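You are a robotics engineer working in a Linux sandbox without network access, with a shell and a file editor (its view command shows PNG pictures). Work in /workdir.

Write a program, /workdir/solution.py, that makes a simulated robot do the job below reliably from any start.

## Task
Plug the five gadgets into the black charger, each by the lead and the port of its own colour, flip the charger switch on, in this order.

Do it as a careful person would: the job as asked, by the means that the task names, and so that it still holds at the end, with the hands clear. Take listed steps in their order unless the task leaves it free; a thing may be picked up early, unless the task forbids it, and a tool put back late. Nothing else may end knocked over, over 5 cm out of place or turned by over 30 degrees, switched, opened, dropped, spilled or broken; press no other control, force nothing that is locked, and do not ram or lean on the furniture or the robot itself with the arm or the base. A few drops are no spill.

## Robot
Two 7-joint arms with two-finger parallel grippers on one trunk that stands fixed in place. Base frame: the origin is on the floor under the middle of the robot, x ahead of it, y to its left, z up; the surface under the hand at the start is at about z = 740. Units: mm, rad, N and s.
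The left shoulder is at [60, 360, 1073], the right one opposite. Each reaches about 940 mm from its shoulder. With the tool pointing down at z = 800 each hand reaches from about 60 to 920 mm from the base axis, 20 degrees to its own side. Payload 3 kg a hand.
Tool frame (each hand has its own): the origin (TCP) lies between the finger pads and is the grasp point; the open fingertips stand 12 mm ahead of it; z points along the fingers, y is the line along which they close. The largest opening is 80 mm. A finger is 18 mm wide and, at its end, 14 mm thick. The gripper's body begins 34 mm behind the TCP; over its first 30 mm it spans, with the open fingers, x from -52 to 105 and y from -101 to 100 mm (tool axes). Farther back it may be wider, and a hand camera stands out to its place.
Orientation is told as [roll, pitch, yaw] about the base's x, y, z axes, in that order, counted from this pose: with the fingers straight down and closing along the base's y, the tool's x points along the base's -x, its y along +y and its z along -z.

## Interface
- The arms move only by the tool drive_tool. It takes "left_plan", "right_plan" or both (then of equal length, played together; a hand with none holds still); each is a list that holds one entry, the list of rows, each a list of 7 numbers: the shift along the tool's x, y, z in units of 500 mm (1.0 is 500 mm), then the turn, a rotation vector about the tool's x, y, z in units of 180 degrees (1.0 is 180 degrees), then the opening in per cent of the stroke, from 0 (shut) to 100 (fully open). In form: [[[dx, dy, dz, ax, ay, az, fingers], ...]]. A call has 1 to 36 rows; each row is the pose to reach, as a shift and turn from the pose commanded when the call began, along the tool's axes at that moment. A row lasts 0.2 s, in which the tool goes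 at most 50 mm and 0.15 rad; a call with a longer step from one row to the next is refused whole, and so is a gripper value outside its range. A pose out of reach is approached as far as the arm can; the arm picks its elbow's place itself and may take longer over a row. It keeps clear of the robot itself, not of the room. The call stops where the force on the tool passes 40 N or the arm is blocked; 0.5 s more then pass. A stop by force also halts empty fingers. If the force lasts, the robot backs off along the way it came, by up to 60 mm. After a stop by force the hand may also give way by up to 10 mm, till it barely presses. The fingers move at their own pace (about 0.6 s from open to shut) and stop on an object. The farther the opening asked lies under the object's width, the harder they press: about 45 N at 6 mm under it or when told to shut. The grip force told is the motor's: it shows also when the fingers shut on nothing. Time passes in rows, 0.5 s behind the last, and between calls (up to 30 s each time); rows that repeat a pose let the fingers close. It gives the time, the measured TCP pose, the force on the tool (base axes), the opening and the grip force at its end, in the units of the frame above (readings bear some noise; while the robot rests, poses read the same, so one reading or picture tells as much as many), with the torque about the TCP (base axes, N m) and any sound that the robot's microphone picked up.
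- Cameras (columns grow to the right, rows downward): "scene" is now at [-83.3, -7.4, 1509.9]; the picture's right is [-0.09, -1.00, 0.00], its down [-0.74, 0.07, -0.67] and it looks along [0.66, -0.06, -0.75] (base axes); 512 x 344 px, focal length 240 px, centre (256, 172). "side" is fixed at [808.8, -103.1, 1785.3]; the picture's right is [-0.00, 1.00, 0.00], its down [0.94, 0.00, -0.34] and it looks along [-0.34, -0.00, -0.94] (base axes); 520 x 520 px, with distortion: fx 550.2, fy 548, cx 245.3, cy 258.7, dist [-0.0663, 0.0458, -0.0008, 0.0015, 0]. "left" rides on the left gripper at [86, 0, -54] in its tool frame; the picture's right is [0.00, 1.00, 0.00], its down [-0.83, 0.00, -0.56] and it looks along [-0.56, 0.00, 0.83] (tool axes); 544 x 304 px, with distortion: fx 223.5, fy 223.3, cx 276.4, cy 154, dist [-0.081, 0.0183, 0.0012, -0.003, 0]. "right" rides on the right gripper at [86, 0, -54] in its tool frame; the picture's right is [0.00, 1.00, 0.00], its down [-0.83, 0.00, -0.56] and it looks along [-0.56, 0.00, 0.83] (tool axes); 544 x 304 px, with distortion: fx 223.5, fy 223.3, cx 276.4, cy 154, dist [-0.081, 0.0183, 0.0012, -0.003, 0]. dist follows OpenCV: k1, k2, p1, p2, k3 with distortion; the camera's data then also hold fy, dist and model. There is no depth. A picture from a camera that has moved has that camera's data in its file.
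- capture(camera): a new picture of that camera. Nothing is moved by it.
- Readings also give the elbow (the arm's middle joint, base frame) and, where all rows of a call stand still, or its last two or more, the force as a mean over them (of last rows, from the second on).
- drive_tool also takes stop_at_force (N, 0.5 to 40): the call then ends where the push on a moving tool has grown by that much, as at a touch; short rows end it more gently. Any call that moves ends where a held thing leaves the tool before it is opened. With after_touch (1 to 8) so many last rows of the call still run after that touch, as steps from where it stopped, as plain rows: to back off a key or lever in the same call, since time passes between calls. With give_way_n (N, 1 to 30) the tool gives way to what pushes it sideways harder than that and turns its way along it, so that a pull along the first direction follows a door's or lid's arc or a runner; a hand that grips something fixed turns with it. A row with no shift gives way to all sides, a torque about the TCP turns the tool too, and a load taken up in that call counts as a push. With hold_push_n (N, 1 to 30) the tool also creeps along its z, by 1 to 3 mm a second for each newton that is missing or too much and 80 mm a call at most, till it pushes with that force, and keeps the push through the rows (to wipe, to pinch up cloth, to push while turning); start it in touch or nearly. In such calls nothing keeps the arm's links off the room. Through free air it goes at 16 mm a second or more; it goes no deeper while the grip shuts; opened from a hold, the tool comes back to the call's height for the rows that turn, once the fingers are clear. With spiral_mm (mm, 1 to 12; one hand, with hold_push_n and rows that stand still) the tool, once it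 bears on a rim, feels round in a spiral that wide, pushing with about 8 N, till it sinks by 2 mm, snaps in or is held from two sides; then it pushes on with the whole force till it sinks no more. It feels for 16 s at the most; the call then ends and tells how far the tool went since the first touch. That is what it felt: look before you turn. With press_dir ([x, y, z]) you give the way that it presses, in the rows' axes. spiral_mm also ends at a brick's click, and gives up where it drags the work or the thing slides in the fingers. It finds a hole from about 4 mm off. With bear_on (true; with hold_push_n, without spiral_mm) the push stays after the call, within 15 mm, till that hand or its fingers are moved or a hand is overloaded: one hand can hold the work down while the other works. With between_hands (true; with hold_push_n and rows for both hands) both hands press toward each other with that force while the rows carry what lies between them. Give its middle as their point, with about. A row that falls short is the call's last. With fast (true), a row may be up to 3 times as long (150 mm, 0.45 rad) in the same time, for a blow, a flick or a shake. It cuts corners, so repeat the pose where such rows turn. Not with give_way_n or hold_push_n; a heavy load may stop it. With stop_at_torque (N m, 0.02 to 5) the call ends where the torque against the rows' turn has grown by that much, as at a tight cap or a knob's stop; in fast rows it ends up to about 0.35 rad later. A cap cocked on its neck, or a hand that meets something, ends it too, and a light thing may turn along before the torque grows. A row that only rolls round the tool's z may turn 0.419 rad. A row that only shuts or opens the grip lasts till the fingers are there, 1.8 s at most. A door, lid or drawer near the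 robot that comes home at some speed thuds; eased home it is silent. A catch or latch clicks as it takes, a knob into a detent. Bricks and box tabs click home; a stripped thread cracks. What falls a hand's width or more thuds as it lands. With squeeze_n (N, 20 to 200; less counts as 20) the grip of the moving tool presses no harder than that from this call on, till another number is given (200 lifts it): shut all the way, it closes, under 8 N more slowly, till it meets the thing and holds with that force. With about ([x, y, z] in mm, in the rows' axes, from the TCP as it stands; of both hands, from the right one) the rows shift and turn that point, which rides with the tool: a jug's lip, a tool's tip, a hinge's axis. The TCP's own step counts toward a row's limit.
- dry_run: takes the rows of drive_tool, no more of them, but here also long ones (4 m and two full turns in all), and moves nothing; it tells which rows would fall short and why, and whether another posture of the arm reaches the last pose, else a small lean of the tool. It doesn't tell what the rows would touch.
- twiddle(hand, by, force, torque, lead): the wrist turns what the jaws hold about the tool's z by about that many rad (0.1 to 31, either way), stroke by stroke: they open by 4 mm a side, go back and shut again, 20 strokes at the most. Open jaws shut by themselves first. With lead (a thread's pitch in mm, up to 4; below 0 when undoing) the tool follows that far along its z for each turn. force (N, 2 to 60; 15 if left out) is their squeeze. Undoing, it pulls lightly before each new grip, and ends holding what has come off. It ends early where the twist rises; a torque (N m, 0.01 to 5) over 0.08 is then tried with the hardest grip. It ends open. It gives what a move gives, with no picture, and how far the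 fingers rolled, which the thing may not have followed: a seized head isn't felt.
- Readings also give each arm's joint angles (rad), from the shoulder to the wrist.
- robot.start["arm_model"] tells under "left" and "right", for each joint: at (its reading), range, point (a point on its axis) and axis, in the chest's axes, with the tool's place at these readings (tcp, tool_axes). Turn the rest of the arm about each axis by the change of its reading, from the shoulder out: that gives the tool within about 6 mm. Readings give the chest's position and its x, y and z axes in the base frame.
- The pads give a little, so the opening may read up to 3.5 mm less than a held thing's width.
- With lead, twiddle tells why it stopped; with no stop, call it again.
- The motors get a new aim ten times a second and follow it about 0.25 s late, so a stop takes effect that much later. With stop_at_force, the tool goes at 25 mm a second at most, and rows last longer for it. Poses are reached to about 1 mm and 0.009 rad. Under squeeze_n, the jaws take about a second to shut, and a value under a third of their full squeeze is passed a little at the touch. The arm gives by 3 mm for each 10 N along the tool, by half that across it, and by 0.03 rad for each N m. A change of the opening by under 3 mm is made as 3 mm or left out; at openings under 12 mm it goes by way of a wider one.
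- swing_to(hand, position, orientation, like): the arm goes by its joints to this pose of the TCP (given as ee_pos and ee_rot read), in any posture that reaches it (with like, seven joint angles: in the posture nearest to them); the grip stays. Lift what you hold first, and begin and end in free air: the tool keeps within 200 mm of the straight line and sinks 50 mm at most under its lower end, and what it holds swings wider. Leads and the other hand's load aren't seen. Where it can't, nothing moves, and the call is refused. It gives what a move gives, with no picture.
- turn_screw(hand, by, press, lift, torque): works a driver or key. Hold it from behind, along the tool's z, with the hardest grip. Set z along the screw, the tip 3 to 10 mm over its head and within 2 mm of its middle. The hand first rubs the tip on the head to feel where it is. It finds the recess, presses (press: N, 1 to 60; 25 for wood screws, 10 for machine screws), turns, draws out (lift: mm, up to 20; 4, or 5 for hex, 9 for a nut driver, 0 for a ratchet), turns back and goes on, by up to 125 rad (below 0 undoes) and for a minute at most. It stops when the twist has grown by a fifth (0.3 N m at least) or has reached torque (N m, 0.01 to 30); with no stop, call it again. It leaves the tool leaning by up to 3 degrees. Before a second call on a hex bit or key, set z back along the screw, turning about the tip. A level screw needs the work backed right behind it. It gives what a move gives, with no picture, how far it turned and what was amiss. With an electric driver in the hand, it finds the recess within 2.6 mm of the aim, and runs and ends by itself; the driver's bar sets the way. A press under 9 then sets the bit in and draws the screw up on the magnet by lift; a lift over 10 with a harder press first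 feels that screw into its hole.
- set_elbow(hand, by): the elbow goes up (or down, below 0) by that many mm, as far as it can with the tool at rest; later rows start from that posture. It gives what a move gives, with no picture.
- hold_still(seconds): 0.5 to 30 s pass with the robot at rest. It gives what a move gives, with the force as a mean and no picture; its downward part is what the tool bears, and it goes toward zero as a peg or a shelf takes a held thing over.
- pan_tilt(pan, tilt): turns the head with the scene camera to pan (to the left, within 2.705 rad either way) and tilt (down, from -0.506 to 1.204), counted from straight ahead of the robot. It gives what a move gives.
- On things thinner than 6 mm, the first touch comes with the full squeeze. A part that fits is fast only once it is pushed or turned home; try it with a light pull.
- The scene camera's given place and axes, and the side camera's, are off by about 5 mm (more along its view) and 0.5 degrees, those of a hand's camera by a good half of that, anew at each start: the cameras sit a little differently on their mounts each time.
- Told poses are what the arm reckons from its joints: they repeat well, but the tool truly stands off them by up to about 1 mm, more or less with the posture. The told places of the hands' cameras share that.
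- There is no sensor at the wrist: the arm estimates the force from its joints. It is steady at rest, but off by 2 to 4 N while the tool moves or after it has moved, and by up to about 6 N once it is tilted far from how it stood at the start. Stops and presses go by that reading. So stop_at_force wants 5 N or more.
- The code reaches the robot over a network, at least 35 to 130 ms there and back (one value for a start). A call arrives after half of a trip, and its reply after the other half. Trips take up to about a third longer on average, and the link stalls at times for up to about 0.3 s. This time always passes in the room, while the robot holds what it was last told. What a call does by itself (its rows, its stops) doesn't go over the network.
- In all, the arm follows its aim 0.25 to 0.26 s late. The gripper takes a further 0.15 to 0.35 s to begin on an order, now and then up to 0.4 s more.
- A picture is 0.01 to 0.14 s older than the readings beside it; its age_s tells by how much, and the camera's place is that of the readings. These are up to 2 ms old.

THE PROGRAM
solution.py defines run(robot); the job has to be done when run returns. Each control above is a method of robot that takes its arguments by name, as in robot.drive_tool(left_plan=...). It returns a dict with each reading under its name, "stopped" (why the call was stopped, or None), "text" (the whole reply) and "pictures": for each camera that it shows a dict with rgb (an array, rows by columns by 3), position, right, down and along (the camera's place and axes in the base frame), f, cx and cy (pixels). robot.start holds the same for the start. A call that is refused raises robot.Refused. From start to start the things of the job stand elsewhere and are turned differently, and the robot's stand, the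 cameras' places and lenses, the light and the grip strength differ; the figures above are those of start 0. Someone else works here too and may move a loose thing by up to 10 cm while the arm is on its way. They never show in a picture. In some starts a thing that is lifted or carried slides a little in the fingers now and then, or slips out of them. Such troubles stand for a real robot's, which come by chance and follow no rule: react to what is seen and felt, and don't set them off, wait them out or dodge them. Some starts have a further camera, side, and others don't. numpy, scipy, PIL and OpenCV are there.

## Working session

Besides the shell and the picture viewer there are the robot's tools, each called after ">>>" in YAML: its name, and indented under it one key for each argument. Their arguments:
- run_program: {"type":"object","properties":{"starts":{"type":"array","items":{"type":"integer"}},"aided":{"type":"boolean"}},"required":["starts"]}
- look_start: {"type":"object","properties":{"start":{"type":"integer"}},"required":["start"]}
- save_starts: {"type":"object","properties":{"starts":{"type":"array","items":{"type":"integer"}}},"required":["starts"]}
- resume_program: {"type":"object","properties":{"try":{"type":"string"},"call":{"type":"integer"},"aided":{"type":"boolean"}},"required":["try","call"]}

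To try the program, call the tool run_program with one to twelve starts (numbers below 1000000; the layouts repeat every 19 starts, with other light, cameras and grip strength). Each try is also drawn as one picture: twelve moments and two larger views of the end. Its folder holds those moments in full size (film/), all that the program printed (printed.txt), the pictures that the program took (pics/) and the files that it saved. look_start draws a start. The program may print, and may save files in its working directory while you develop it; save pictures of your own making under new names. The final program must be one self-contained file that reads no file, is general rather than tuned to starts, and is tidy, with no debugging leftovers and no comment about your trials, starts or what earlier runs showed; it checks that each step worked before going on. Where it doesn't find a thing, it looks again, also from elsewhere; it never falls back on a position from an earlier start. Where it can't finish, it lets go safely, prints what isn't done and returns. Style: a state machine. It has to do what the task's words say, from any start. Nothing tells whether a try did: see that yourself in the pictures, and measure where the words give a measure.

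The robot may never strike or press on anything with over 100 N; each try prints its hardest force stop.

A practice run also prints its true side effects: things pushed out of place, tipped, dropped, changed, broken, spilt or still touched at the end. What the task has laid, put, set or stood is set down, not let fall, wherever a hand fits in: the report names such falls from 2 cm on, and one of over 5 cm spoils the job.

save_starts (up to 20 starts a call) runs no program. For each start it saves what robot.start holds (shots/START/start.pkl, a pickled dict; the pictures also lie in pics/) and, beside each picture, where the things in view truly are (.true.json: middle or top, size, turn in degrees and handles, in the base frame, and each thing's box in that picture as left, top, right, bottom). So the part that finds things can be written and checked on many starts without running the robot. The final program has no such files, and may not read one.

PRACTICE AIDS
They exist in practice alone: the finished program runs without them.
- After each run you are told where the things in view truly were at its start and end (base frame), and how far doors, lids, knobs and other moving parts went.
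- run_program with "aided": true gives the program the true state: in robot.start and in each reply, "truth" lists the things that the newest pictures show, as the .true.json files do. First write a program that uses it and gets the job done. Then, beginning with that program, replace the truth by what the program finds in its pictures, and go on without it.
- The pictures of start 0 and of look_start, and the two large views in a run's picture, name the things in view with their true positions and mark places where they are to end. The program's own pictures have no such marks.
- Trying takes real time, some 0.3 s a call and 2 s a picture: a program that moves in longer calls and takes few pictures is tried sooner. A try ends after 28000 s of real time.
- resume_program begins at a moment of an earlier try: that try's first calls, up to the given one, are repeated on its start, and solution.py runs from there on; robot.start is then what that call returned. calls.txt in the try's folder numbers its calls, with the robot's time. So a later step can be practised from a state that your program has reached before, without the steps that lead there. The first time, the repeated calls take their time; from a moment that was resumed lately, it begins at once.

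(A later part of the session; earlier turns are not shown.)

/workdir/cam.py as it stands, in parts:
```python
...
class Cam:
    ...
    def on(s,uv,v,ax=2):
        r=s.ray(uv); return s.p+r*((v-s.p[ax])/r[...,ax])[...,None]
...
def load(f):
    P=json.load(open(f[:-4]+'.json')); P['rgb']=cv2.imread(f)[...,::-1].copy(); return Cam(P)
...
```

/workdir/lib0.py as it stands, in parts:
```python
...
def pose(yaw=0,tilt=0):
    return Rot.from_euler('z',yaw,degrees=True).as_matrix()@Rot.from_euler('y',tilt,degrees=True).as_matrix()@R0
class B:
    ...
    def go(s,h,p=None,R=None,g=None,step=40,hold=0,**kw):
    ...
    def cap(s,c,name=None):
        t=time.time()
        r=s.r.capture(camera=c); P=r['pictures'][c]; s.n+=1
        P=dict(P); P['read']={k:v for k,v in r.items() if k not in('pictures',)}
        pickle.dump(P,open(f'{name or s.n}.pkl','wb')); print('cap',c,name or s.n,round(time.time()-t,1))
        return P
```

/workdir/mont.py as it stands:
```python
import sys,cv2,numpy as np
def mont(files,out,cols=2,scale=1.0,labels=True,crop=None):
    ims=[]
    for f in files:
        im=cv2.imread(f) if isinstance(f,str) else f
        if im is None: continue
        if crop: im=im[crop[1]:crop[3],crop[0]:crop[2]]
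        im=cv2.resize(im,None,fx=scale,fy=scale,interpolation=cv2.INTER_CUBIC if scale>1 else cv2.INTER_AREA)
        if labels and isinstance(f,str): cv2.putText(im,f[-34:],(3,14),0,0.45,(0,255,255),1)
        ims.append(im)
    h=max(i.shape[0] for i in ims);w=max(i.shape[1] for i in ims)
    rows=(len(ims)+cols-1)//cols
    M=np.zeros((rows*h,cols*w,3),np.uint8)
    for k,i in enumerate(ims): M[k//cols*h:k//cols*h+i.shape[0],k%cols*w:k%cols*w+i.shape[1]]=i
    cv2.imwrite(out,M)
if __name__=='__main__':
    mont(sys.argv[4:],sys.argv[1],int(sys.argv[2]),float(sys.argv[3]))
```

```bash
cd /workdir; grep -v '^\(left_\|right_\|chest\|head\|cap\)' runs/004_start0/printed.txt | cut -c1-330 | head -14; cat > show.py <<'E'
import sys,glob,cv2
from mont import mont
def show(run,a=0,b=999,cols=3,scale=1.0,cam=''):
    fs=[f for f in sorted(glob.glob(f'runs/{run}*/pics/*.png'),key=lambda f:int(f.split('/')[-1].split('_')[0])) if a<=int(f.split('/')[-1].split('_')[0])<=b and cam in f.split('/')[-1]]
    ims=[]
    for f in fs:
        im=cv2.imread(f)
        if 'left' in f or 'right' in f: im=im[::-1,::-1].copy()
        else: im=cv2.resize(im,(int(im.shape[1]*304/im.shape[0]),304),interpolation=cv2.INTER_AREA)
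        cv2.putText(im,f.split('/')[-1][:-4],(3,14),0,0.5,(0,255,255),1); ims.append(im)
    mont(ims,'v/a.png',cols,scale); print(len(fs))
if __name__=='__main__':
    a=sys.argv; show(a[1],int(a[2]),int(a[3]),int(a[4]) if len(a)>4 else 3,float(a[5]) if len(a)>5 else 1,a[6] if len(a)>6 else '')
E
python3 show.py 004 1 99
```

```text
t=1.6 right n=5 at [ 519.1 -330.3  900. ] err [-0.9 -0.3  0. ] aerr [ 0.002  0.003 -0.   ] F [-1.6, 1.1, 1.4] M [0.1, -0.32, 0.05] w 80.0 gf 0.1 stop None pics [] wall 1.0
t=5.4 left n=16 at [513.5  -1.5 815.4] err [-0.1  0.2 -0.6] aerr [-0.003  0.003 -0.001] F [-1.6, -0.3, 0.9] M [0.07, -0.2, 0.16] w 28.2 gf 0.1 stop None pics [] wall 2.5
t=6.5 left n=2 at [513.3  -0.9 765.4] err [-0.3  0.8 -0.6] aerr [-0.004  0.003  0.002] F [-1.3, -0.6, -0.4] M [0.05, -0.2, 0.01] w 28.2 gf 0.0 stop None pics [] wall 0.7
t=8.2 left n=1 at [513.1  -2.3 754.7] err [-0.5 -0.6  2.7] aerr [-0.003  0.003  0.003] F [-1.5, 0.5, 0.3] M [0.03, -0.3, 0.18] w 28.2 gf 0.1 stop stopped in row 1 (left hand): the force on the tool changed by as much as was asked; the commanded pose now lies on the row's line, as far along as the tool got pics [] wall 1.0
t: 8.2
left joints allow a turn about the tool's z of: [2.793, -4.363]
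stopped in row 1 (left hand): the force on the tool changed by as much as was asked; the commanded pose now lies on the row's line, as far along as the tool got
t=9.0 left n=1 at [514.3  -1.5 755.8] err [ 0.7  0.2 -0.2] aerr [0. 0. 0.] F [-2.0, 0.0, -1.5] M [-0.1, -0.29, 0.22] w 28.2 gf 0.1 stop None pics [] wall 0.5
t=11.3 left n=6 at [514.3  -1.5 755.8] err [ 0.7  0.2 -0.2] aerr [0. 0. 0.] F [-2.0, -0.1, -1.3] M [-0.08, -0.29, 0.22] w 11.0 gf 44.8 stop None pics [] wall 2.1
t=12.4 left n=2 at [513.9  -1.1 825.5] err [ 0.3  0.6 -0.5] aerr [0.    0.001 0.001] F [-0.8, -1.0, -3.0] M [-0.16, 0.06, 0.06] w 11.0 gf 45.4 stop None pics [] wall 2.3
t=16.1 left n=15 at [599.9 -88.2 830.1] err [-0.1 -0.2  0.1] aerr [ 0.005 -0.007 -0.005] F [-0.7, -0.6, -2.0] M [-0.33, -0.05, 0.28] w 11.0 gf 44.9 stop None pics [] wall 11.9
t=19.2 right n=12 at [ 591.7 -205.7  838.1] err [ -8.3 -15.7   8.1] aerr [-0.041  0.043 -0.145] F [0.8, -0.8, 1.5] M [0.18, -0.06, 0.06] w 80.0 gf 0.1 stop stopped in row 12 (right hand): the force on the tool passed its limit at 40 N (the readings are from after the stop); the commanded pose is now the measured one pics [] wall
t=20.3 left n=2 at [610.3 -87.4 779.6] err [ 0.3  0.6 -0.4] aerr [ 0.002 -0.007 -0.006] F [0.0, 0.7, -0.7] M [-0.11, -0.04, 0.16] w 11.0 gf 44.8 stop None pics [] wall 2.9
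t=21.4 left n=1 at [625.3 -87.5 779.2] err [-0.7  0.5 -0.8] aerr [ 0.003 -0.004 -0.006] F [-1.2, -0.2, -1.2] M [-0.31, -0.2, 0.26] w 11.0 gf 44.5 stop None pics [] wall 1.6
14
```

View /workdir/v/a.png

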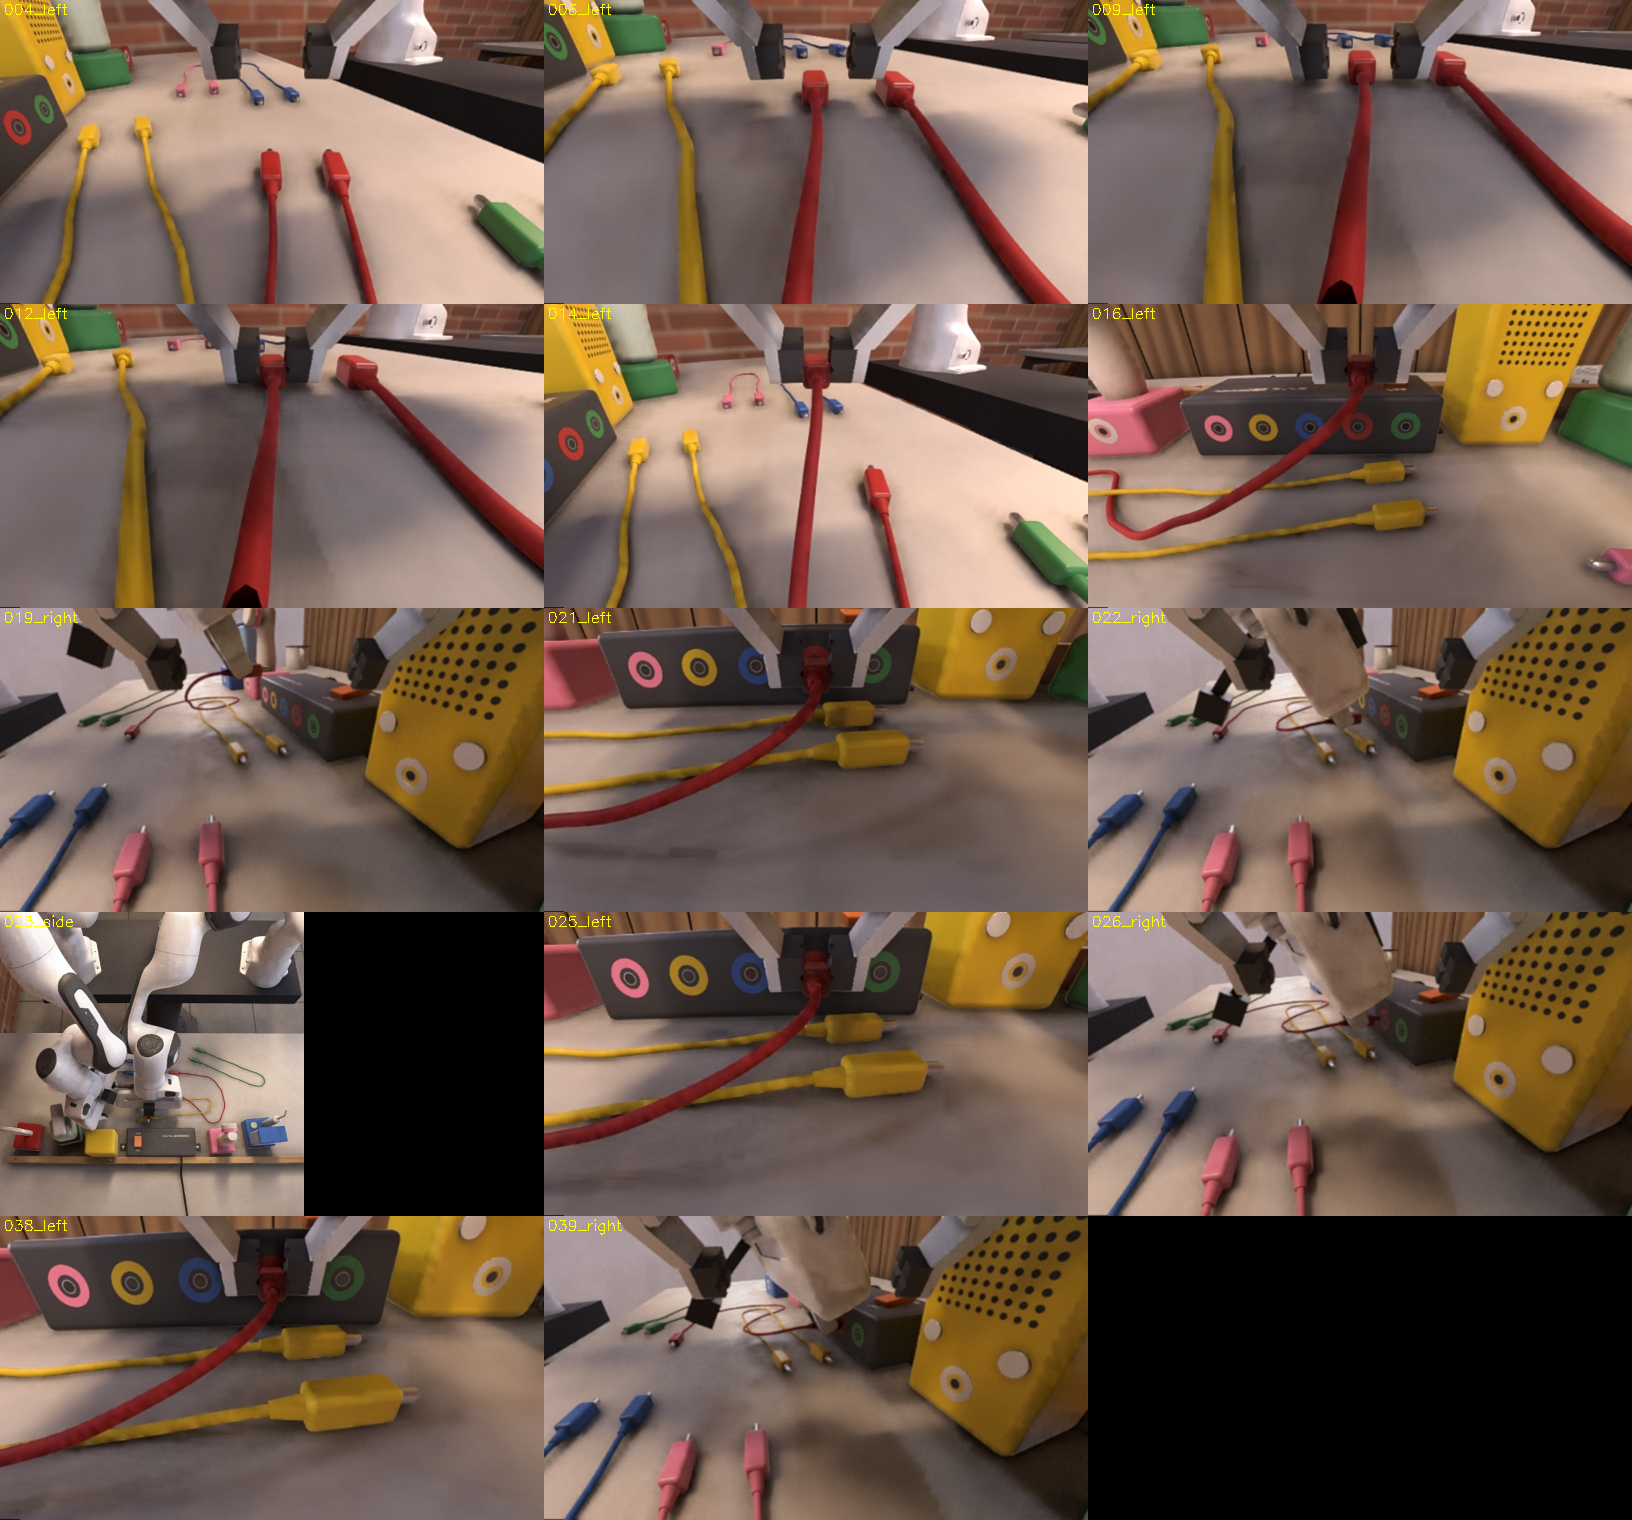

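```bash
cd /workdir; python3 -c "
from cam import *; from mont import mont
ims=[]
for s in [1,3,7,6,17,14]:
    c=load(f'shots/{s}/pics/000_right.png')
    ims.append(cv2.resize(c.rgb[::-1,::-1,::-1],None,fx=1.4,fy=1.4))
c=load('shots/1/pics/000_side.png')
print(c.on([[220,348],[266,348],[220,390],[266,388]],870))
mont(ims,'v/a.png',2,1)
"
```

```text
[[580.82363811 -53.56779195 870.        ]
 [591.08900127  22.2733204  870.        ]
 [649.21695034 -62.03762083 870.        ]
 [656.06792988  12.72424176 870.        ]]
```

View /workdir/v/a.png

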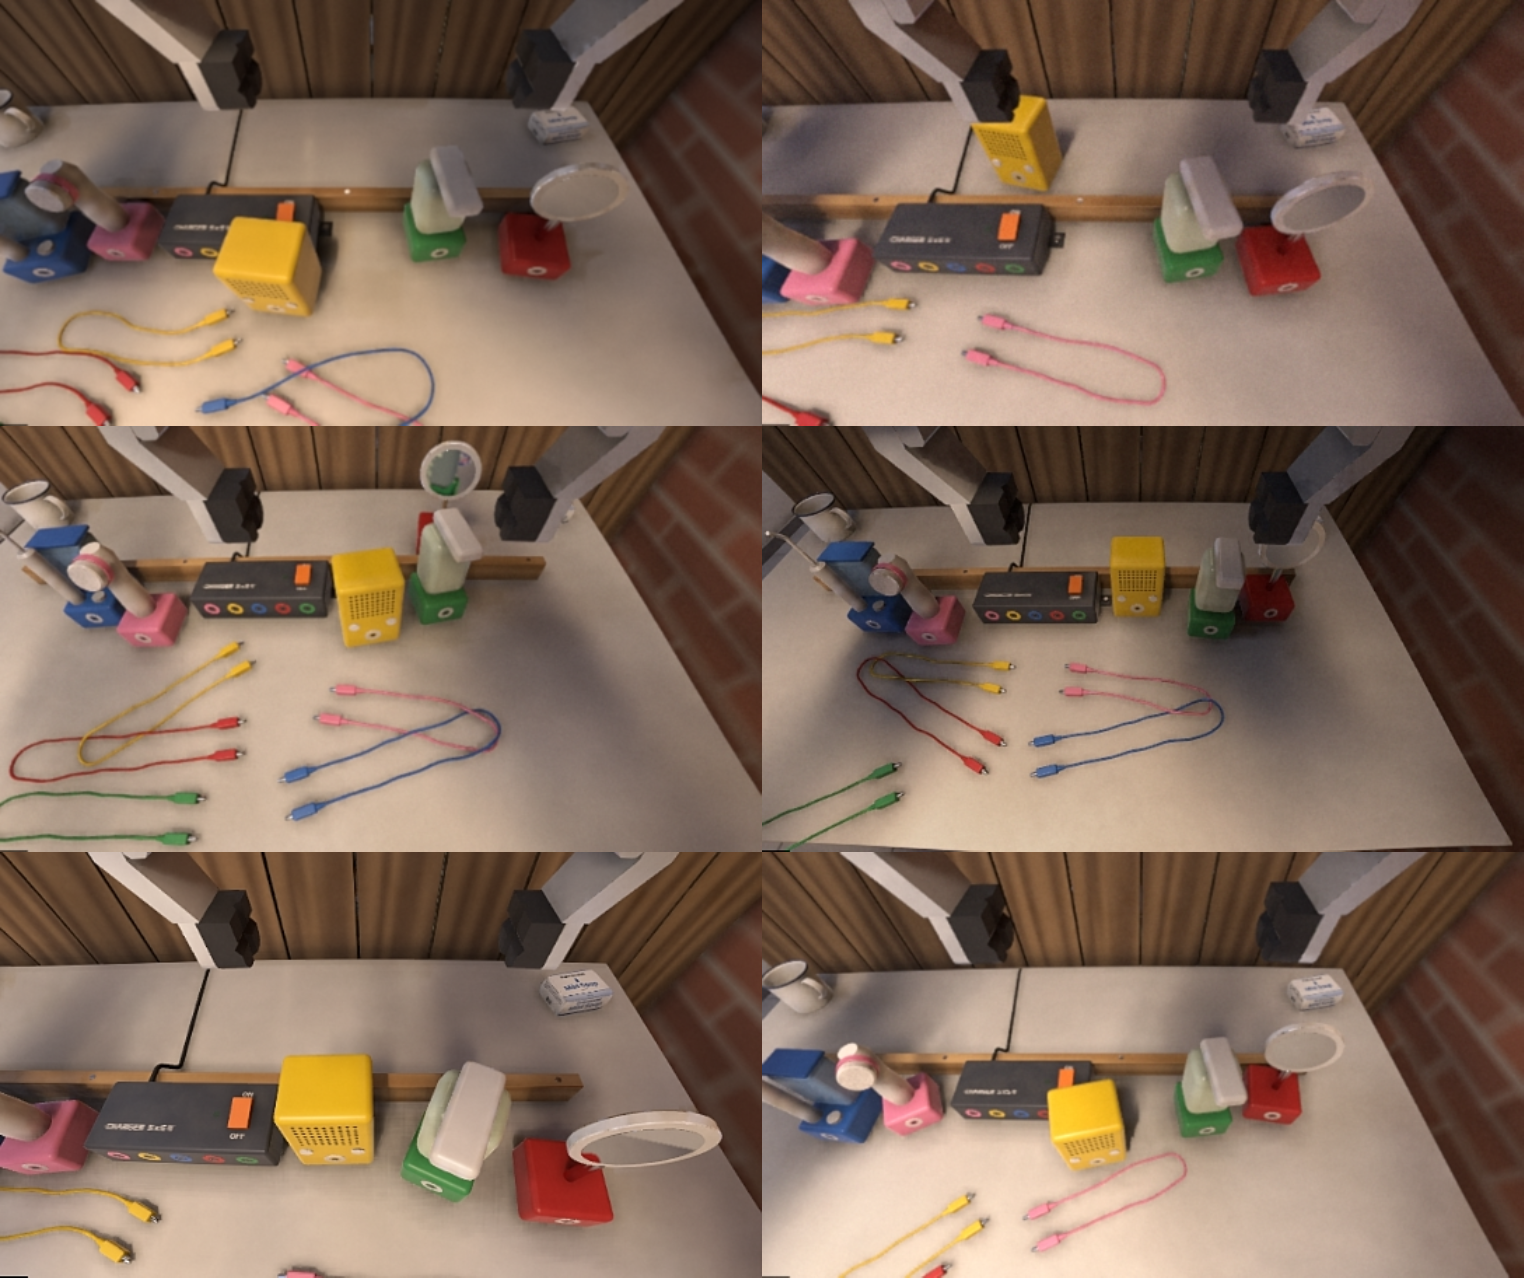

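```bash
cd /workdir; cat lib0.py > solution.py; cat >> solution.py <<'E'
def run(robot):
    b=B(robot); h='right'
    b.go('left',[450,400,1050],pose(0,0))
    b.go(h,[619,-20,930],pose(83,0)); b.cap(h)
    b.go(h,[619,-20,852],step=20)
    b.go(h,g=0,hold=4); b.cap(h)
    print(robot.hold_still(seconds=1)['right_contact_force'])
    b.go(h,[619,-20,900]);  print(robot.hold_still(seconds=1)['right_contact_force'])
    b.go(h,[619,-125,900],pose(90,0))
    b.go(h,[695,-125,880]); b.cap('side')
    b.go(h,[695,-125,845],stop_at_force=6)
    b.go(h,g=100,hold=3)
    b.go(h,[695,-125,950])
    b.go(h,[560,-125,950],pose(0,0))
    b.go(h,[600,-125,800],pose(0,-25),g=0); b.cap(h)
    b.go(h,[620,-125,775])
    b.go(h,[720,-125,775],stop_at_force=12); b.cap(h)
    b.go(h,[600,-125,800])
    b.go(h,[600,-20,860],pose(0,0),g=100); b.cap(h)
    b.go(h,[660,-20,860],pose(0,0),g=0); b.cap(h)
    b.go(h,[719,-20,825],pose(0,0),g=0)
    for z in range(816,800,-2):
        r=b.go(h,[719,-20,z],hold=2)
        print([l for l in r['text'].split('\n') if not l.startswith(('left','right','chest','head'))], [k for k in r if not k.startswith(('left','right'))])
        if r['right_contact_force'][2]>20: break
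    b.go(h,[660,-20,860],pose(0,0),g=0); b.cap(h)
    b.go(h,[600,-20,860],pose(0,0),g=100); b.cap(h)
E
```

```text
(no output)
```

>>> run_program:
  starts: [1]

```text
start 1: the program ran to its end; ended at 37 s after 32 calls; force stops 2, the hardest at 40 N; side effects: none; picture: runs/005_start1/film.png
truly, at the start (base frame, mm): green lead middle [412.0, 244.0, 742.0]; green plug middle [353.0, 119.0, 746.0], turned -107.0 degrees; green plug middle [393.0, 107.0, 746.0], turned -134.0 degrees; red lead middle [506.0, 321.0, 742.0]; red plug middle [465.0, 176.0, 746.0], turned -112.0 degrees; red plug middle [501.0, 156.0, 746.0], turned -164.0 degrees; yellow lead middle [549.0, 181.0, 742.0]; yellow plug middle [544.0, 45.0, 746.0], turned 83.0 degrees; yellow plug middle [581.0, 64.0, 746.0], turned -100.0 degrees; blue lead middle [494.0, -105.0, 746.0]; blue plug middle [440.0, 30.0, 746.0], turned -64.0 degrees; blue plug middle [481.0, 40.0, 746.0], turned 115.0 degrees; pink lead middle [455.0, -154.0, 742.0]; pink plug middle [485.0, -34.0, 746.0], turned -100.0 degrees; pink plug middle [523.0, -51.0, 746.0], turned 159.0 degrees; charger switch middle [707.0, -20.0, 797.0], turned to -9.0 degrees (shut -9.0, open 9.0)
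truly, at the end (base frame, mm): green lead middle [412.0, 244.0, 742.0]; green plug middle [353.0, 119.0, 746.0], turned -107.0 degrees; green plug middle [393.0, 107.0, 746.0], turned -134.0 degrees; red lead middle [506.0, 321.0, 742.0]; red plug middle [465.0, 176.0, 746.0], turned -112.0 degrees; red plug middle [501.0, 156.0, 746.0], turned -164.0 degrees; yellow lead middle [549.0, 181.0, 742.0]; yellow plug middle [544.0, 45.0, 746.0], turned 83.0 degrees; yellow plug middle [581.0, 64.0, 746.0], turned -100.0 degrees; blue lead middle [494.0, -105.0, 746.0]; blue plug middle [440.0, 30.0, 746.0], turned -64.0 degrees; blue plug middle [481.0, 40.0, 746.0], turned 115.0 degrees; pink lead middle [455.0, -154.0, 742.0]; pink plug middle [485.0, -34.0, 746.0], turned -100.0 degrees; pink plug middle [523.0, -51.0, 746.0], turned 159.0 degrees; charger switch middle [707.0, -20.0, 797.0], turned to -9.0 degrees (shut -9.0, open 9.0)
truly, parts that move: charger switch turns from -9 (shut) to 9 (open) degrees: -9 at the start, -9 to -9 on the way, -9 at the end
05, 0.54, -0.38] w 80.0 gf 0.0 stop None pics [] wall 2.2
t=24.5 right n=4 at [ 599.7 -124.7  799.5] err [-0.3  0.3 -0.5] aerr [0.011 0.005 0.005] F [0.2, 1.8, -0.7] M [-0.19, 0.41, -0.31] w 0.0 gf 21.6 stop None pics [] wall 1.4
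cap right 4 0.6
t=25.3 right n=1 at [ 619.1 -123.2  774.6] err [-0.9  1.8 -0.4] aerr [0.01  0.007 0.005] F [2.6, 1.8, 0.2] M [-0.31, 0.38, -0.33] w 0.0 gf 21.6 stop None pics [] wall 0.6
t=27.5 right n=3 at [ 651.1 -124.4  775. ] err [-68.9   0.6   0. ] aerr [ 0.011 -0.002  0.005] F [0.0, 1.5, 2.5] M [-0.16, 0.36, -0.35] w 0.0 gf 21.9 stop stopped in row 2 (right hand): the force on the tool changed by as much as was asked; the commanded pose now lies on the row's line, as far along as the tool got pics [] wall 1.7
cap right 5 0.4
t=28.5 right n=2 at [ 600.5 -125.1  799.9] err [ 0.5 -0.1 -0.1] aerr [-0.     0.004 -0.   ] F [1.6, 1.0, 0.2] M [-0.06, 0.48, -0.43] w 0.0 gf 22.4 stop None pics [] wall 0.8
t=29.9 right n=4 at [601.1 -19.8 859.8] err [ 1.1  0.2 -0.2] aerr [ 0.002  0.002 -0.   ] F [2.0, 0.5, -1.3] M [0.01, 0.51, -0.36] w 79.7 gf 0.1 stop None pics [] wall 0.9
cap right 6 0.4
t=31.4 right n=2 at [660.4 -20.  859.3] err [ 0.4  0.  -0.7] aerr [ 0.    -0.     0.002] F [1.1, 1.9, -1.4] M [-0.35, 0.49, -0.16] w 0.0 gf 26.1 stop None pics [] wall 1.0
cap right 7 0.4
t=32.6 right n=2 at [705.6 -20.4 833.7] err [-13.4  -0.4   8.7] aerr [-0.002  0.003 -0.002] F [1.0, 0.8, -0.4] M [-0.13, 0.3, -0.1] w 8.7 gf 0.0 stop stopped in row 2 (right hand): the force on the tool passed its limit at 40 N (the readings are from after the stop); the commanded pose is now the measured one pics [] wall 0.9
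t=33.8 right n=3 at [720.2 -18.3 833.6] err [ 1.2  1.7 17.6] aerr [-0.047 -0.01  -0.016] F [-6.7, 0.0, 27.2] M [-2.13, 0.6, -0.73] w 0.0 gf 0.1 stop None pics [] wall 1.0
['t: 33.8', 'stops so far: 1, the hardest at 40 N'] ['stopped', 'text', 't', 'chest position', 'chest axes', 'head pan, tilt', 'stops so far', 'pictures']
t=34.8 right n=2 at [693.6 -22.  832.5] err [ 33.6  -2.  -27.5] aerr [-0.018 -0.003  0.002] F [1.4, 0.5, 0.4] M [-0.09, 0.46, -0.11] w 0.0 gf 0.1 stop stopped in row 2 (right hand): the force on the tool passed its limit at 40 N (the readings are from after the stop); the commanded pose is now the measured one pics [] wall 0.9
cap right 8 0.4
t=36.5 right n=3 at [599.6 -19.9 861. ] err [-0.4  0.1  1. ] aerr [0.009 0.002 0.002] F [0.7, 0.1, -1.4] M [-0.14, 0.42, -0.16] w 80.0 gf 0.1 stop None pics [] wall 1.3
cap right 9 0.5
```

```bash
cd /workdir; grep -v '^\(left_\|right_\|chest\|head\|cap\)' runs/005_start1/printed.txt | cut -c1-200 | head -14; python3 show.py 005 1 99
```

```text
t=1.6 left n=5 at [ 449.1  400.  1049.8] err [-0.9 -0.  -0.2] aerr [-0.004 -0.002 -0.002] F [1.7, -1.1, -0.6] M [0.18, 0.2, -0.05] w 80.0 gf 0.1 stop None pics [] wall 1.0
t=4.5 right n=12 at [618.8 -20.  930.2] err [-0.2  0.   0.2] aerr [-0.003  0.002  0.002] F [1.7, -0.2, -0.6] M [-0.12, 0.38, -0.26] w 80.0 gf 0.0 stop None pics [] wall 1.7
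t=5.9 right n=4 at [619.1 -19.9 852.1] err [0.1 0.1 0.1] aerr [-0.002  0.    -0.002] F [1.3, 0.8, 2.0] M [-0.02, 0.51, -0.05] w 80.0 gf 0.1 stop None pics [] wall 1.0
t=7.9 right n=5 at [619.2 -20.3 852.8] err [ 0.2 -0.3  0.8] aerr [-0.002  0.    -0.004] F [3.3, -1.7, 3.9] M [0.1, 0.46, -0.14] w 70.7 gf 34.2 stop None pics [] wall 2.0
[3.2, -1.6, 3.9]
t=10.4 right n=2 at [618.6 -19.8 899.5] err [-0.4  0.2 -0.5] aerr [-0.004  0.002 -0.004] F [2.3, 0.8, -5.4] M [-0.15, 0.5, -0.21] w 70.7 gf 33.7 stop None pics [] wall 1.0
[2.0, 0.8, -5.4]
t=13.1 right n=3 at [ 618.8 -124.4  899.7] err [-0.2  0.6 -0.3] aerr [-0.     0.005  0.003] F [1.5, 1.2, -4.0] M [-0.12, 0.47, -0.26] w 70.7 gf 34.0 stop None pics [] wall 1.4
t=14.2 right n=2 at [ 694.7 -124.3  879.9] err [-0.3  0.7 -0.1] aerr [ 0.    -0.002  0.001] F [0.7, 0.8, -4.0] M [-0.11, 0.28, -0.29] w 70.7 gf 34.1 stop None pics [] wall 1.2
t=16.3 right n=1 at [ 695.4 -125.3  853.7] err [ 0.4 -0.3  8.7] aerr [-0.011 -0.002 -0.004] F [2.3, 2.0, -3.3] M [-0.38, 0.61, -0.41] w 70.7 gf 33.6 stop stopped in row 1 (right hand): the force on th
t=18.3 right n=4 at [ 695.2 -125.3  853.7] err [-0.2  0.   0. ] aerr [-0.001  0.     0.   ] F [1.8, 0.2, -0.1] M [-0.23, 0.42, -0.28] w 80.0 gf 0.0 stop None pics [] wall 1.9
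t=19.5 right n=3 at [ 694.6 -125.9  949.3] err [-0.4 -0.9 -0.7] aerr [ 0.008  0.002 -0.   ] F [0.6, -0.3, 0.6] M [0.38, 0.3, -0.09] w 80.0 gf 0.1 stop None pics [] wall 1.0
t=22.6 right n=13 at [ 560.1 -126.2  950. ] err [ 0.1 -1.2  0. ] aerr [0.011 0.    0.002] F [1.8, 1.0, 0.0] M [0.05, 0.54, -0.38] w 80.0 gf 0.0 stop None pics [] wall 2.2
t=24.5 right n=4 at [ 599.7 -124.7  799.5] err [-0.3  0.3 -0.5] aerr [0.011 0.005 0.005] F [0.2, 1.8, -0.7] M [-0.19, 0.41, -0.31] w 0.0 gf 21.6 stop None pics [] wall 1.4
9
```

View /workdir/v/a.png

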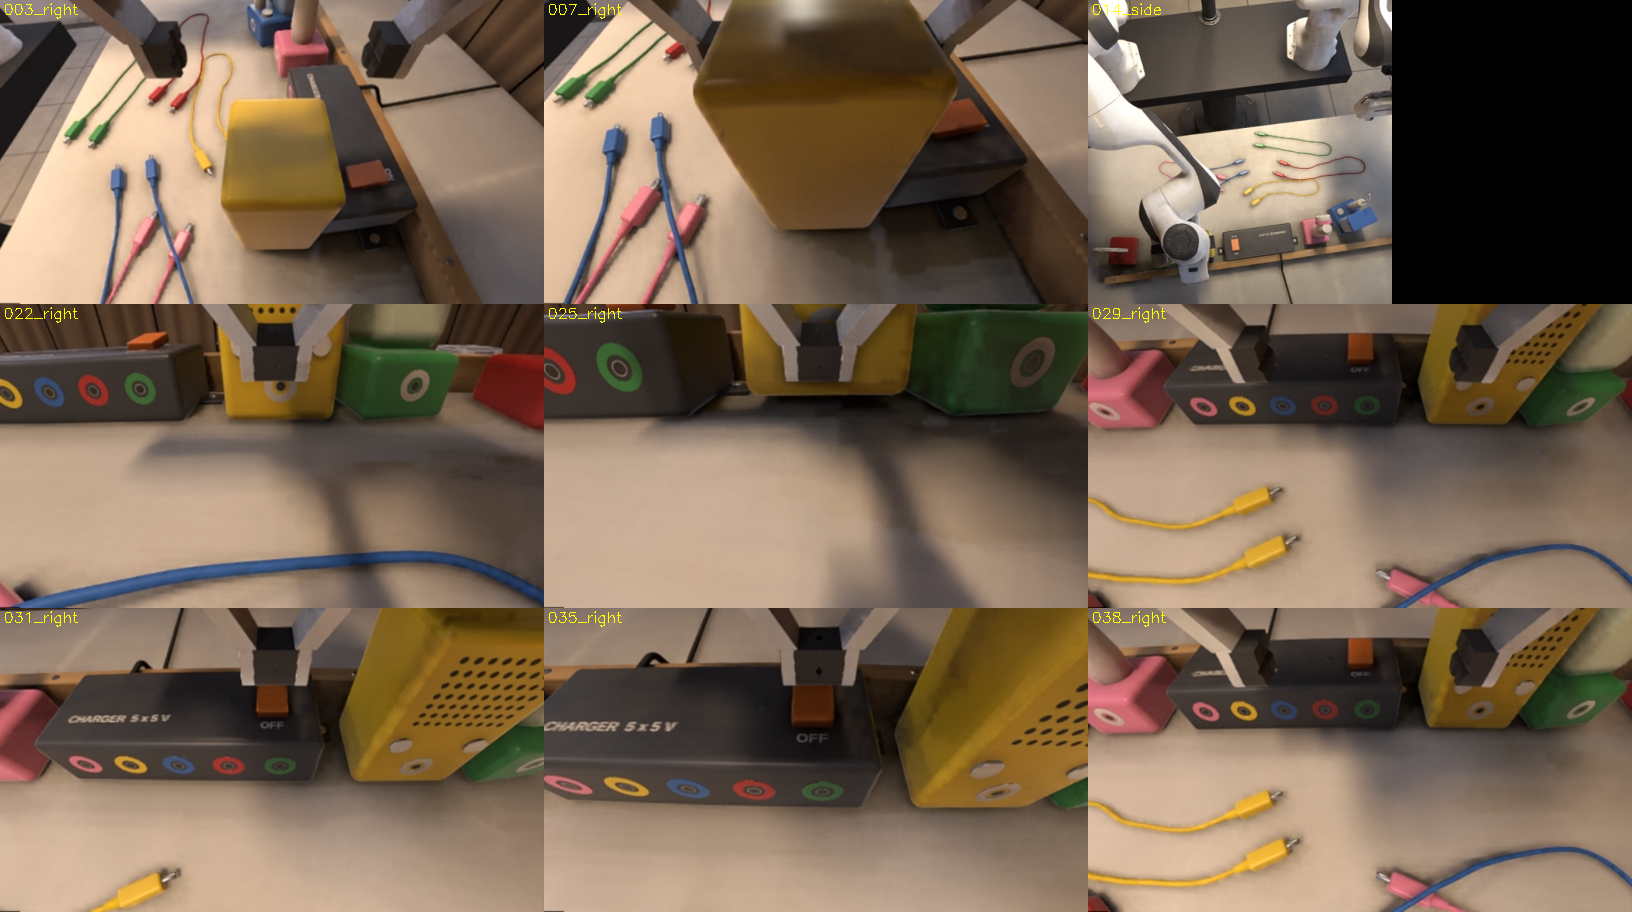

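```bash
cd /workdir; cat runs/004_start0/calls.txt | sed -n 14,22p; cat lib0.py > solution.py; cat >> solution.py <<'E'
def run(robot):
    b=B(robot); h='left'; b.g[h]=0
    R=pose(0,-25)
    for p,Rr in [([700,-300,780],R),([600,-50,800],pose(120,-25)),([600,-50,800],pose(60,-25))]:
        rows=b.rows(h,p,Rr,0)
        r=robot.dry_run(left_plan=[[[float(x) for x in q] for q in rows]]); print(r)
    for dy,dz in [(0,0),(1.5,0),(-1.5,0),(2.5,0),(-2.5,0),(0,1.5),(0,-1.5),(0,2.5),(0,-2.5),(3.5,0)]:
        print('=====',dy,dz)
        b.go(h,[626,-88+dy,779.5+dz],R)
        b.go(h,[635,-88+dy,779.5+dz],R,step=3)
        b.go(h,[645,-88+dy,779.5+dz],R,step=3,hold=2)
        if dy==0 and dz==0:
            for x in (641,638,636,634,632): b.go(h,[x,-88,779.5],R,hold=2)
        b.go(h,[626,-88+dy,779.5+dz],R,step=5)
    b.cap(h)
E
```

```text
14 16.2 s capture
15 19.2 s drive_tool
16 19.3 s capture
17 20.3 s drive_tool
18 20.4 s capture
19 20.4 s capture
20 20.6 s capture
21 21.4 s drive_tool
22 21.4 s capture
```

>>> resume_program:
  try: "004_start0"
  call: 18

```text
start 0: the program ran to its end; ended at 79 s after 49 calls; force stops 1, the hardest at 40 N; side effects: charge red lead b is still touched; picture: runs/006_start0/film.png
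truly, at the start (base frame, mm): green lead middle [464.0, 207.0, 742.0]; green plug middle [389.0, 91.0, 746.0], turned -114.0 degrees; green plug middle [427.0, 74.0, 746.0], turned -141.0 degrees; red lead middle [560.0, 144.0, 743.0]; red plug middle [475.0, 4.0, 746.0], turned 163.0 degrees; red plug middle [510.0, -11.0, 746.0], turned -156.0 degrees; yellow lead middle [592.0, 22.0, 744.0]; yellow plug middle [591.0, -109.0, 746.0], turned -167.0 degrees; yellow plug middle [632.0, -106.0, 746.0], turned 178.0 degrees; blue lead middle [436.0, -293.0, 742.0]; blue plug middle [430.0, -145.0, 746.0], turned 44.0 degrees; blue plug middle [472.0, -150.0, 746.0], turned 70.0 degrees; pink lead middle [519.0, -335.0, 742.0]; pink plug middle [512.0, -212.0, 746.0], turned 58.0 degrees; pink plug middle [553.0, -217.0, 746.0], turned 52.0 degrees; charger switch middle [707.0, -120.0, 797.0], turned to -9.0 degrees (shut -9.0, open 9.0)
truly, at the end (base frame, mm): green lead middle [464.0, 207.0, 742.0]; green plug middle [389.0, 91.0, 746.0], turned -114.0 degrees; green plug middle [427.0, 74.0, 746.0], turned -141.0 degrees; red lead middle [563.0, 68.0, 747.0]; red plug middle [472.0, 1.0, 746.0], turned -151.0 degrees; red plug middle [646.0, -88.0, 770.0], turned 10.0 degrees; yellow lead middle [594.0, 23.0, 743.0]; yellow plug middle [591.0, -109.0, 746.0], turned -174.0 degrees; yellow plug middle [632.0, -106.0, 746.0], turned 175.0 degrees; blue lead middle [436.0, -293.0, 742.0]; blue plug middle [430.0, -145.0, 746.0], turned 44.0 degrees; blue plug middle [472.0, -150.0, 746.0], turned 70.0 degrees; pink lead middle [519.0, -335.0, 742.0]; pink plug middle [512.0, -212.0, 746.0], turned 58.0 degrees; pink plug middle [553.0, -217.0, 746.0], turned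 52.0 degrees; charger switch middle [707.0, -120.0, 797.0], turned to -9.0 degrees (shut -9.0, open 9.0)
truly, parts that move: charger switch turns from -9 (shut) to 9 (open) degrees: -9 at the start, -9 to -9 on the way, -9 at the end
f 44.6 stop None pics [] wall 2.8
t=61.6 left n=6 at [639.3 -87.9 779.3] err [-5.7  0.1  1.3] aerr [ 0.     0.001 -0.003] F [-19.9, 5.0, 5.1] M [-0.21, -0.08, 0.05] w 11.0 gf 45.4 stop None pics [] wall 3.1
t=63.0 left n=4 at [626.8 -87.2 777.7] err [ 0.8  0.8 -0.3] aerr [-0.002 -0.002 -0.003] F [-1.2, 0.2, -1.1] M [-0.1, -0.19, 0.2] w 11.0 gf 45.0 stop None pics [] wall 3.0
===== 0 2.5
t=63.8 left n=1 at [626.6 -87.4 782.4] err [0.6 0.6 0.4] aerr [-0.002 -0.004 -0.005] F [-1.6, 0.0, -1.4] M [-0.25, -0.22, 0.22] w 11.0 gf 45.4 stop None pics [] wall 1.8
t=65.0 left n=3 at [633.4 -87.8 781. ] err [-1.6  0.2 -1. ] aerr [ 0.     0.005 -0.005] F [-7.4, -1.1, -2.5] M [-0.26, -0.06, 0.01] w 11.0 gf 44.4 stop None pics [] wall 2.2
t=66.8 left n=6 at [636.7 -88.3 780.9] err [-8.3 -0.3 -1.1] aerr [ 0.005  0.01  -0.001] F [-25.5, 4.9, 0.3] M [-0.11, -0.04, 0.26] w 11.0 gf 45.3 stop None pics [] wall 3.3
t=68.0 left n=3 at [636.5 -87.9 780.4] err [10.5  0.1 -1.6] aerr [-0.007 -0.007 -0.005] F [2.8, -3.0, -7.6] M [-0.25, -0.24, 0.05] w 11.0 gf 44.7 stop None pics [] wall 1.7
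===== 0 -2.5
t=68.9 left n=1 at [624.8 -86.8 780.1] err [-1.2  1.2  3.1] aerr [ 0.002 -0.004  0.001] F [-0.3, -1.8, -1.1] M [0.02, -0.14, 0.18] w 11.0 gf 45.2 stop None pics [] wall 2.2
t=70.3 left n=4 at [632.7 -88.2 780.9] err [-2.3 -0.2  3.9] aerr [ 0.002 -0.002  0.001] F [-3.5, -1.0, 1.0] M [-0.09, -0.34, -0.05] w 11.0 gf 44.5 stop None pics [] wall 3.4
t=72.1 left n=6 at [638.3 -88.4 780. ] err [-6.7 -0.4  3. ] aerr [0.006 0.    0.005] F [-16.9, 2.2, 1.6] M [0.06, -0.2, 0.2] w 11.0 gf 45.4 stop None pics [] wall 3.2
t=73.7 left n=4 at [624.6 -87.1 780.1] err [-1.4  0.9  3.1] aerr [ 0.003 -0.007  0.002] F [0.2, -0.3, -0.6] M [-0.09, -0.02, 0.12] w 11.0 gf 44.9 stop None pics [] wall 3.0
===== 3.5 0
t=74.5 left n=1 at [624.8 -83.8 782.4] err [-1.2  0.7  2.9] aerr [ 0.003 -0.007  0.002] F [0.2, -0.7, -1.0] M [-0.09, 0.07, 0.28] w 11.0 gf 44.6 stop None pics [] wall 1.7
t=75.9 left n=4 at [630.  -84.4 782.3] err [-5.   0.1  2.8] aerr [ 0.005 -0.004  0.003] F [-9.4, 0.8, 1.0] M [-0.04, 0.16, 0.12] w 11.0 gf 45.0 stop None pics [] wall 2.5
t=77.7 left n=6 at [636.3 -88.  780.7] err [-8.7 -3.5  1.2] aerr [ 0.004  0.003 -0.002] F [-18.0, -2.9, -1.2] M [-0.2, -0.1, -0.02] w 11.0 gf 45.2 stop None pics [] wall 3.1
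t=78.9 left n=3 at [636.1 -87.2 780.6] err [10.1 -2.7  1.1] aerr [-0.008 -0.009 -0.014] F [10.9, -18.5, -8.6] M [-0.12, -0.14, -0.13] w 11.0 gf 45.1 stop None pics [] wall 2.0
cap left 1 0.5
```

```bash
cd /workdir; cut -c1-900 runs/006_start0/printed.txt | head -3; sed -n '4,200p' runs/006_start0/printed.txt | sed 's/aerr \[[^]]*\]//; s/M \[[^]]*\]//; s/pics.*//; s/left n=//' | head -42
```

```text
{'stopped': None, 'text': 'left hand would fall short: row 1, 2, 3, 4, 5, 6 (row 1: the arm would meet the other arm; short by 6.0 mm and 0.0 rad; no clear posture reaches the last pose from here)', 'left hand would fall short': 'row 1, 2, 3, 4, 5, 6 (row 1: the arm would meet the other arm; short by 6.0 mm and 0.0 rad; no clear posture reaches the last pose from here)', 'pictures': {}}
{'stopped': None, 'text': 'left hand would fall short: row 4, 5, 6, 7, 8, 9, 10, 11, 12, 13, 14, 15, 16, 17 (row 4: the arm would meet the other arm; short by 3.0 mm and 0.14 rad; another posture of the arm reaches the last pose)', 'left hand would fall short': 'row 4, 5, 6, 7, 8, 9, 10, 11, 12, 13, 14, 15, 16, 17 (row 4: the arm would meet the other arm; short by 3.0 mm and 0.14 rad; another posture of the arm reaches the last pose)', 'pictures': {}}
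{'stopped': None, 'text': 'left hand would fall short: row 4, 5, 6, 7, 8, 9 (row 4: the arm would meet the other arm; short by 3.0 mm and 0.087 rad; no clear posture reaches the last pose from here; it does with the tool turned by [-0.122, -0.209, -0.105] rad about the base axes)', 'left hand would fall short': 'row 4, 5, 6, 7, 8, 9 (row 4: the arm would meet the other arm; short by 3.0 mm and 0.087 rad; no clear posture reaches the last pose from here; it does with the tool turned by [-0.122, -0.209, -0.105] rad about the base axes)', 'pictures': {}}
===== 0 0
t=21.4 1 at [625.7 -87.7 779.7] err [-0.3  0.3  0.2]  F [-1.3, 0.0, -0.9]  w 11.0 gf 45.0 stop None 
t=22.9 3 at [633.  -87.7 779.2] err [-2.   0.3 -0.3]  F [-6.8, 2.2, -2.0]  w 11.0 gf 44.7 stop None 
t=24.7 6 at [639.  -87.8 779.1] err [-6.   0.2 -0.4]  F [-17.8, 3.1, 1.2]  w 11.0 gf 44.5 stop None 
t=25.9 3 at [639.  -87.7 779. ] err [-2.   0.3 -0.5]  F [-7.1, 1.5, -0.9]  w 11.0 gf 44.9 stop None 
t=27.1 3 at [638.9 -87.6 778.9] err [ 0.9  0.4 -0.6]  F [1.0, -1.3, -3.1]  w 11.0 gf 45.3 stop None 
t=28.3 3 at [638.8 -87.6 778.9] err [ 2.8  0.4 -0.6]  F [6.5, -3.4, -4.3]  w 11.0 gf 44.5 stop None 
t=29.5 3 at [637.3 -87.7 779. ] err [ 3.3  0.3 -0.5]  F [8.0, -4.2, -4.1]  w 11.0 gf 44.6 stop None 
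t=30.6 3 at [633.9 -87.6 778.8] err [ 1.9  0.4 -0.7]  F [5.0, -2.2, -3.5]  w 11.0 gf 45.5 stop None 
t=31.6 2 at [626.1 -87.4 779.6] err [0.1 0.6 0.1]  F [-0.4, 0.6, -0.6]  w 11.0 gf 44.9 stop None 
===== 1.5 0
t=32.4 1 at [626.3 -86.3 779.6] err [0.3 0.2 0.1]  F [-0.3, -0.4, -0.3]  w 11.0 gf 45.2 stop None 
t=33.6 3 at [633.1 -87.5 779.1] err [-1.9 -1.  -0.4]  F [-5.7, -1.3, -0.3]  w 11.0 gf 44.5 stop None 
t=35.5 6 at [638.9 -87.6 779. ] err [-6.1 -1.1 -0.5]  F [-17.4, 1.9, 0.2]  w 11.0 gf 45.3 stop None 
t=36.8 4 at [626.2 -86.5 780. ] err [0.2 0.  0.5]  F [0.4, -1.1, -3.1]  w 11.0 gf 45.0 stop None 
===== -1.5 0
t=37.6 1 at [626.1 -89.1 779.9] err [0.1 0.4 0.4]  F [-0.7, 0.3, -1.9]  w 11.0 gf 45.5 stop None 
t=38.8 3 at [634.1 -88.2 779.4] err [-0.9  1.3 -0.1]  F [-7.2, 3.1, 0.4]  w 11.0 gf 45.0 stop None 
t=40.6 6 at [639.1 -88.4 778.9] err [-5.9  1.1 -0.6]  F [-18.9, 7.6, 1.7]  w 11.0 gf 44.8 stop None 
t=42.0 4 at [626.7 -88.8 779.7] err [0.7 0.7 0.2]  F [-0.4, 0.4, 0.5]  w 11.0 gf 45.4 stop None 
===== 2.5 0
t=42.8 1 at [626.4 -85.3 779.6] err [0.4 0.2 0.1]  F [-1.6, 0.3, -0.4]  w 11.0 gf 44.8 stop None 
t=44.0 3 at [633.1 -87.5 779.2] err [-1.9 -2.  -0.3]  F [-4.9, -2.8, -1.2]  w 11.0 gf 45.1 stop None 
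t=46.0 6 at [639.1 -87.6 779. ] err [-5.9 -2.1 -0.5]  F [-16.3, -0.6, -1.1]  w 11.0 gf 45.0 stop None 
t=47.4 4 at [626.5 -85.5 780.3] err [0.5 0.  0.8]  F [0.1, -0.3, -1.3]  w 11.0 gf 45.0 stop None 
===== -2.5 0
t=48.2 1 at [625.8 -89.9 779.6] err [-0.2  0.6  0.1]  F [-0.2, 0.1, -0.7]  w 11.0 gf 44.4 stop None 
t=49.4 3 at [630.2 -90.3 780.3] err [-4.8  0.2  0.8]  F [-16.8, 5.8, 1.5]  w 11.0 gf 45.0 stop None 
t=51.1 6 at [639.1 -88.7 779.2] err [-5.9  1.8 -0.3]  F [-22.0, 10.2, 3.2]  w 11.0 gf 44.7 stop None 
t=52.5 4 at [626.5 -90.1 779.6] err [0.5 0.4 0.1]  F [0.2, 0.0, -1.0]  w 11.0 gf 44.9 stop None 
===== 0 1.5
t=53.3 1 at [626.4 -87.5 781.1] err [0.4 0.5 0.1]  F [0.2, -0.3, -1.6]  w 11.0 gf 45.6 stop None 
t=54.5 3 at [633.7 -88.3 780.2] err [-1.3 -0.3 -0.8]  F [-5.7, -0.8, -1.6]  w 11.0 gf 44.9 stop None 
t=56.3 6 at [638.6 -88.5 780. ] err [-6.4 -0.5 -1. ]  F [-19.9, 4.8, 1.3]  w 11.0 gf 45.1 stop None 
t=57.8 4 at [626.5 -87.7 781.2] err [0.5 0.3 0.2]  F [1.2, -0.2, -1.2]  w 11.0 gf 44.3 stop None 
===== 0 -1.5
t=58.6 1 at [626.5 -87.6 778.5] err [0.5 0.4 0.5]  F [-0.3, 0.5, 0.8]  w 11.0 gf 45.1 stop None 
t=59.8 3 at [633.9 -87.9 779.6] err [-1.1  0.1  1.6]  F [-7.3, 1.0, 1.7]  w 11.0 gf 44.6 stop None 
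t=61.6 6 at [639.3 -87.9 779.3] err [-5.7  0.1  1.3]  F [-19.9, 5.0, 5.1]  w 11.0 gf 45.4 stop None 
t=63.0 4 at [626.8 -87.2 777.7] err [ 0.8  0.8 -0.3]  F [-1.2, 0.2, -1.1]  w 11.0 gf 45.0 stop None 
===== 0 2.5
t=63.8 1 at [626.6 -87.4 782.4] err [0.6 0.6 0.4]  F [-1.6, 0.0, -1.4]  w 11.0 gf 45.4 stop None 
```

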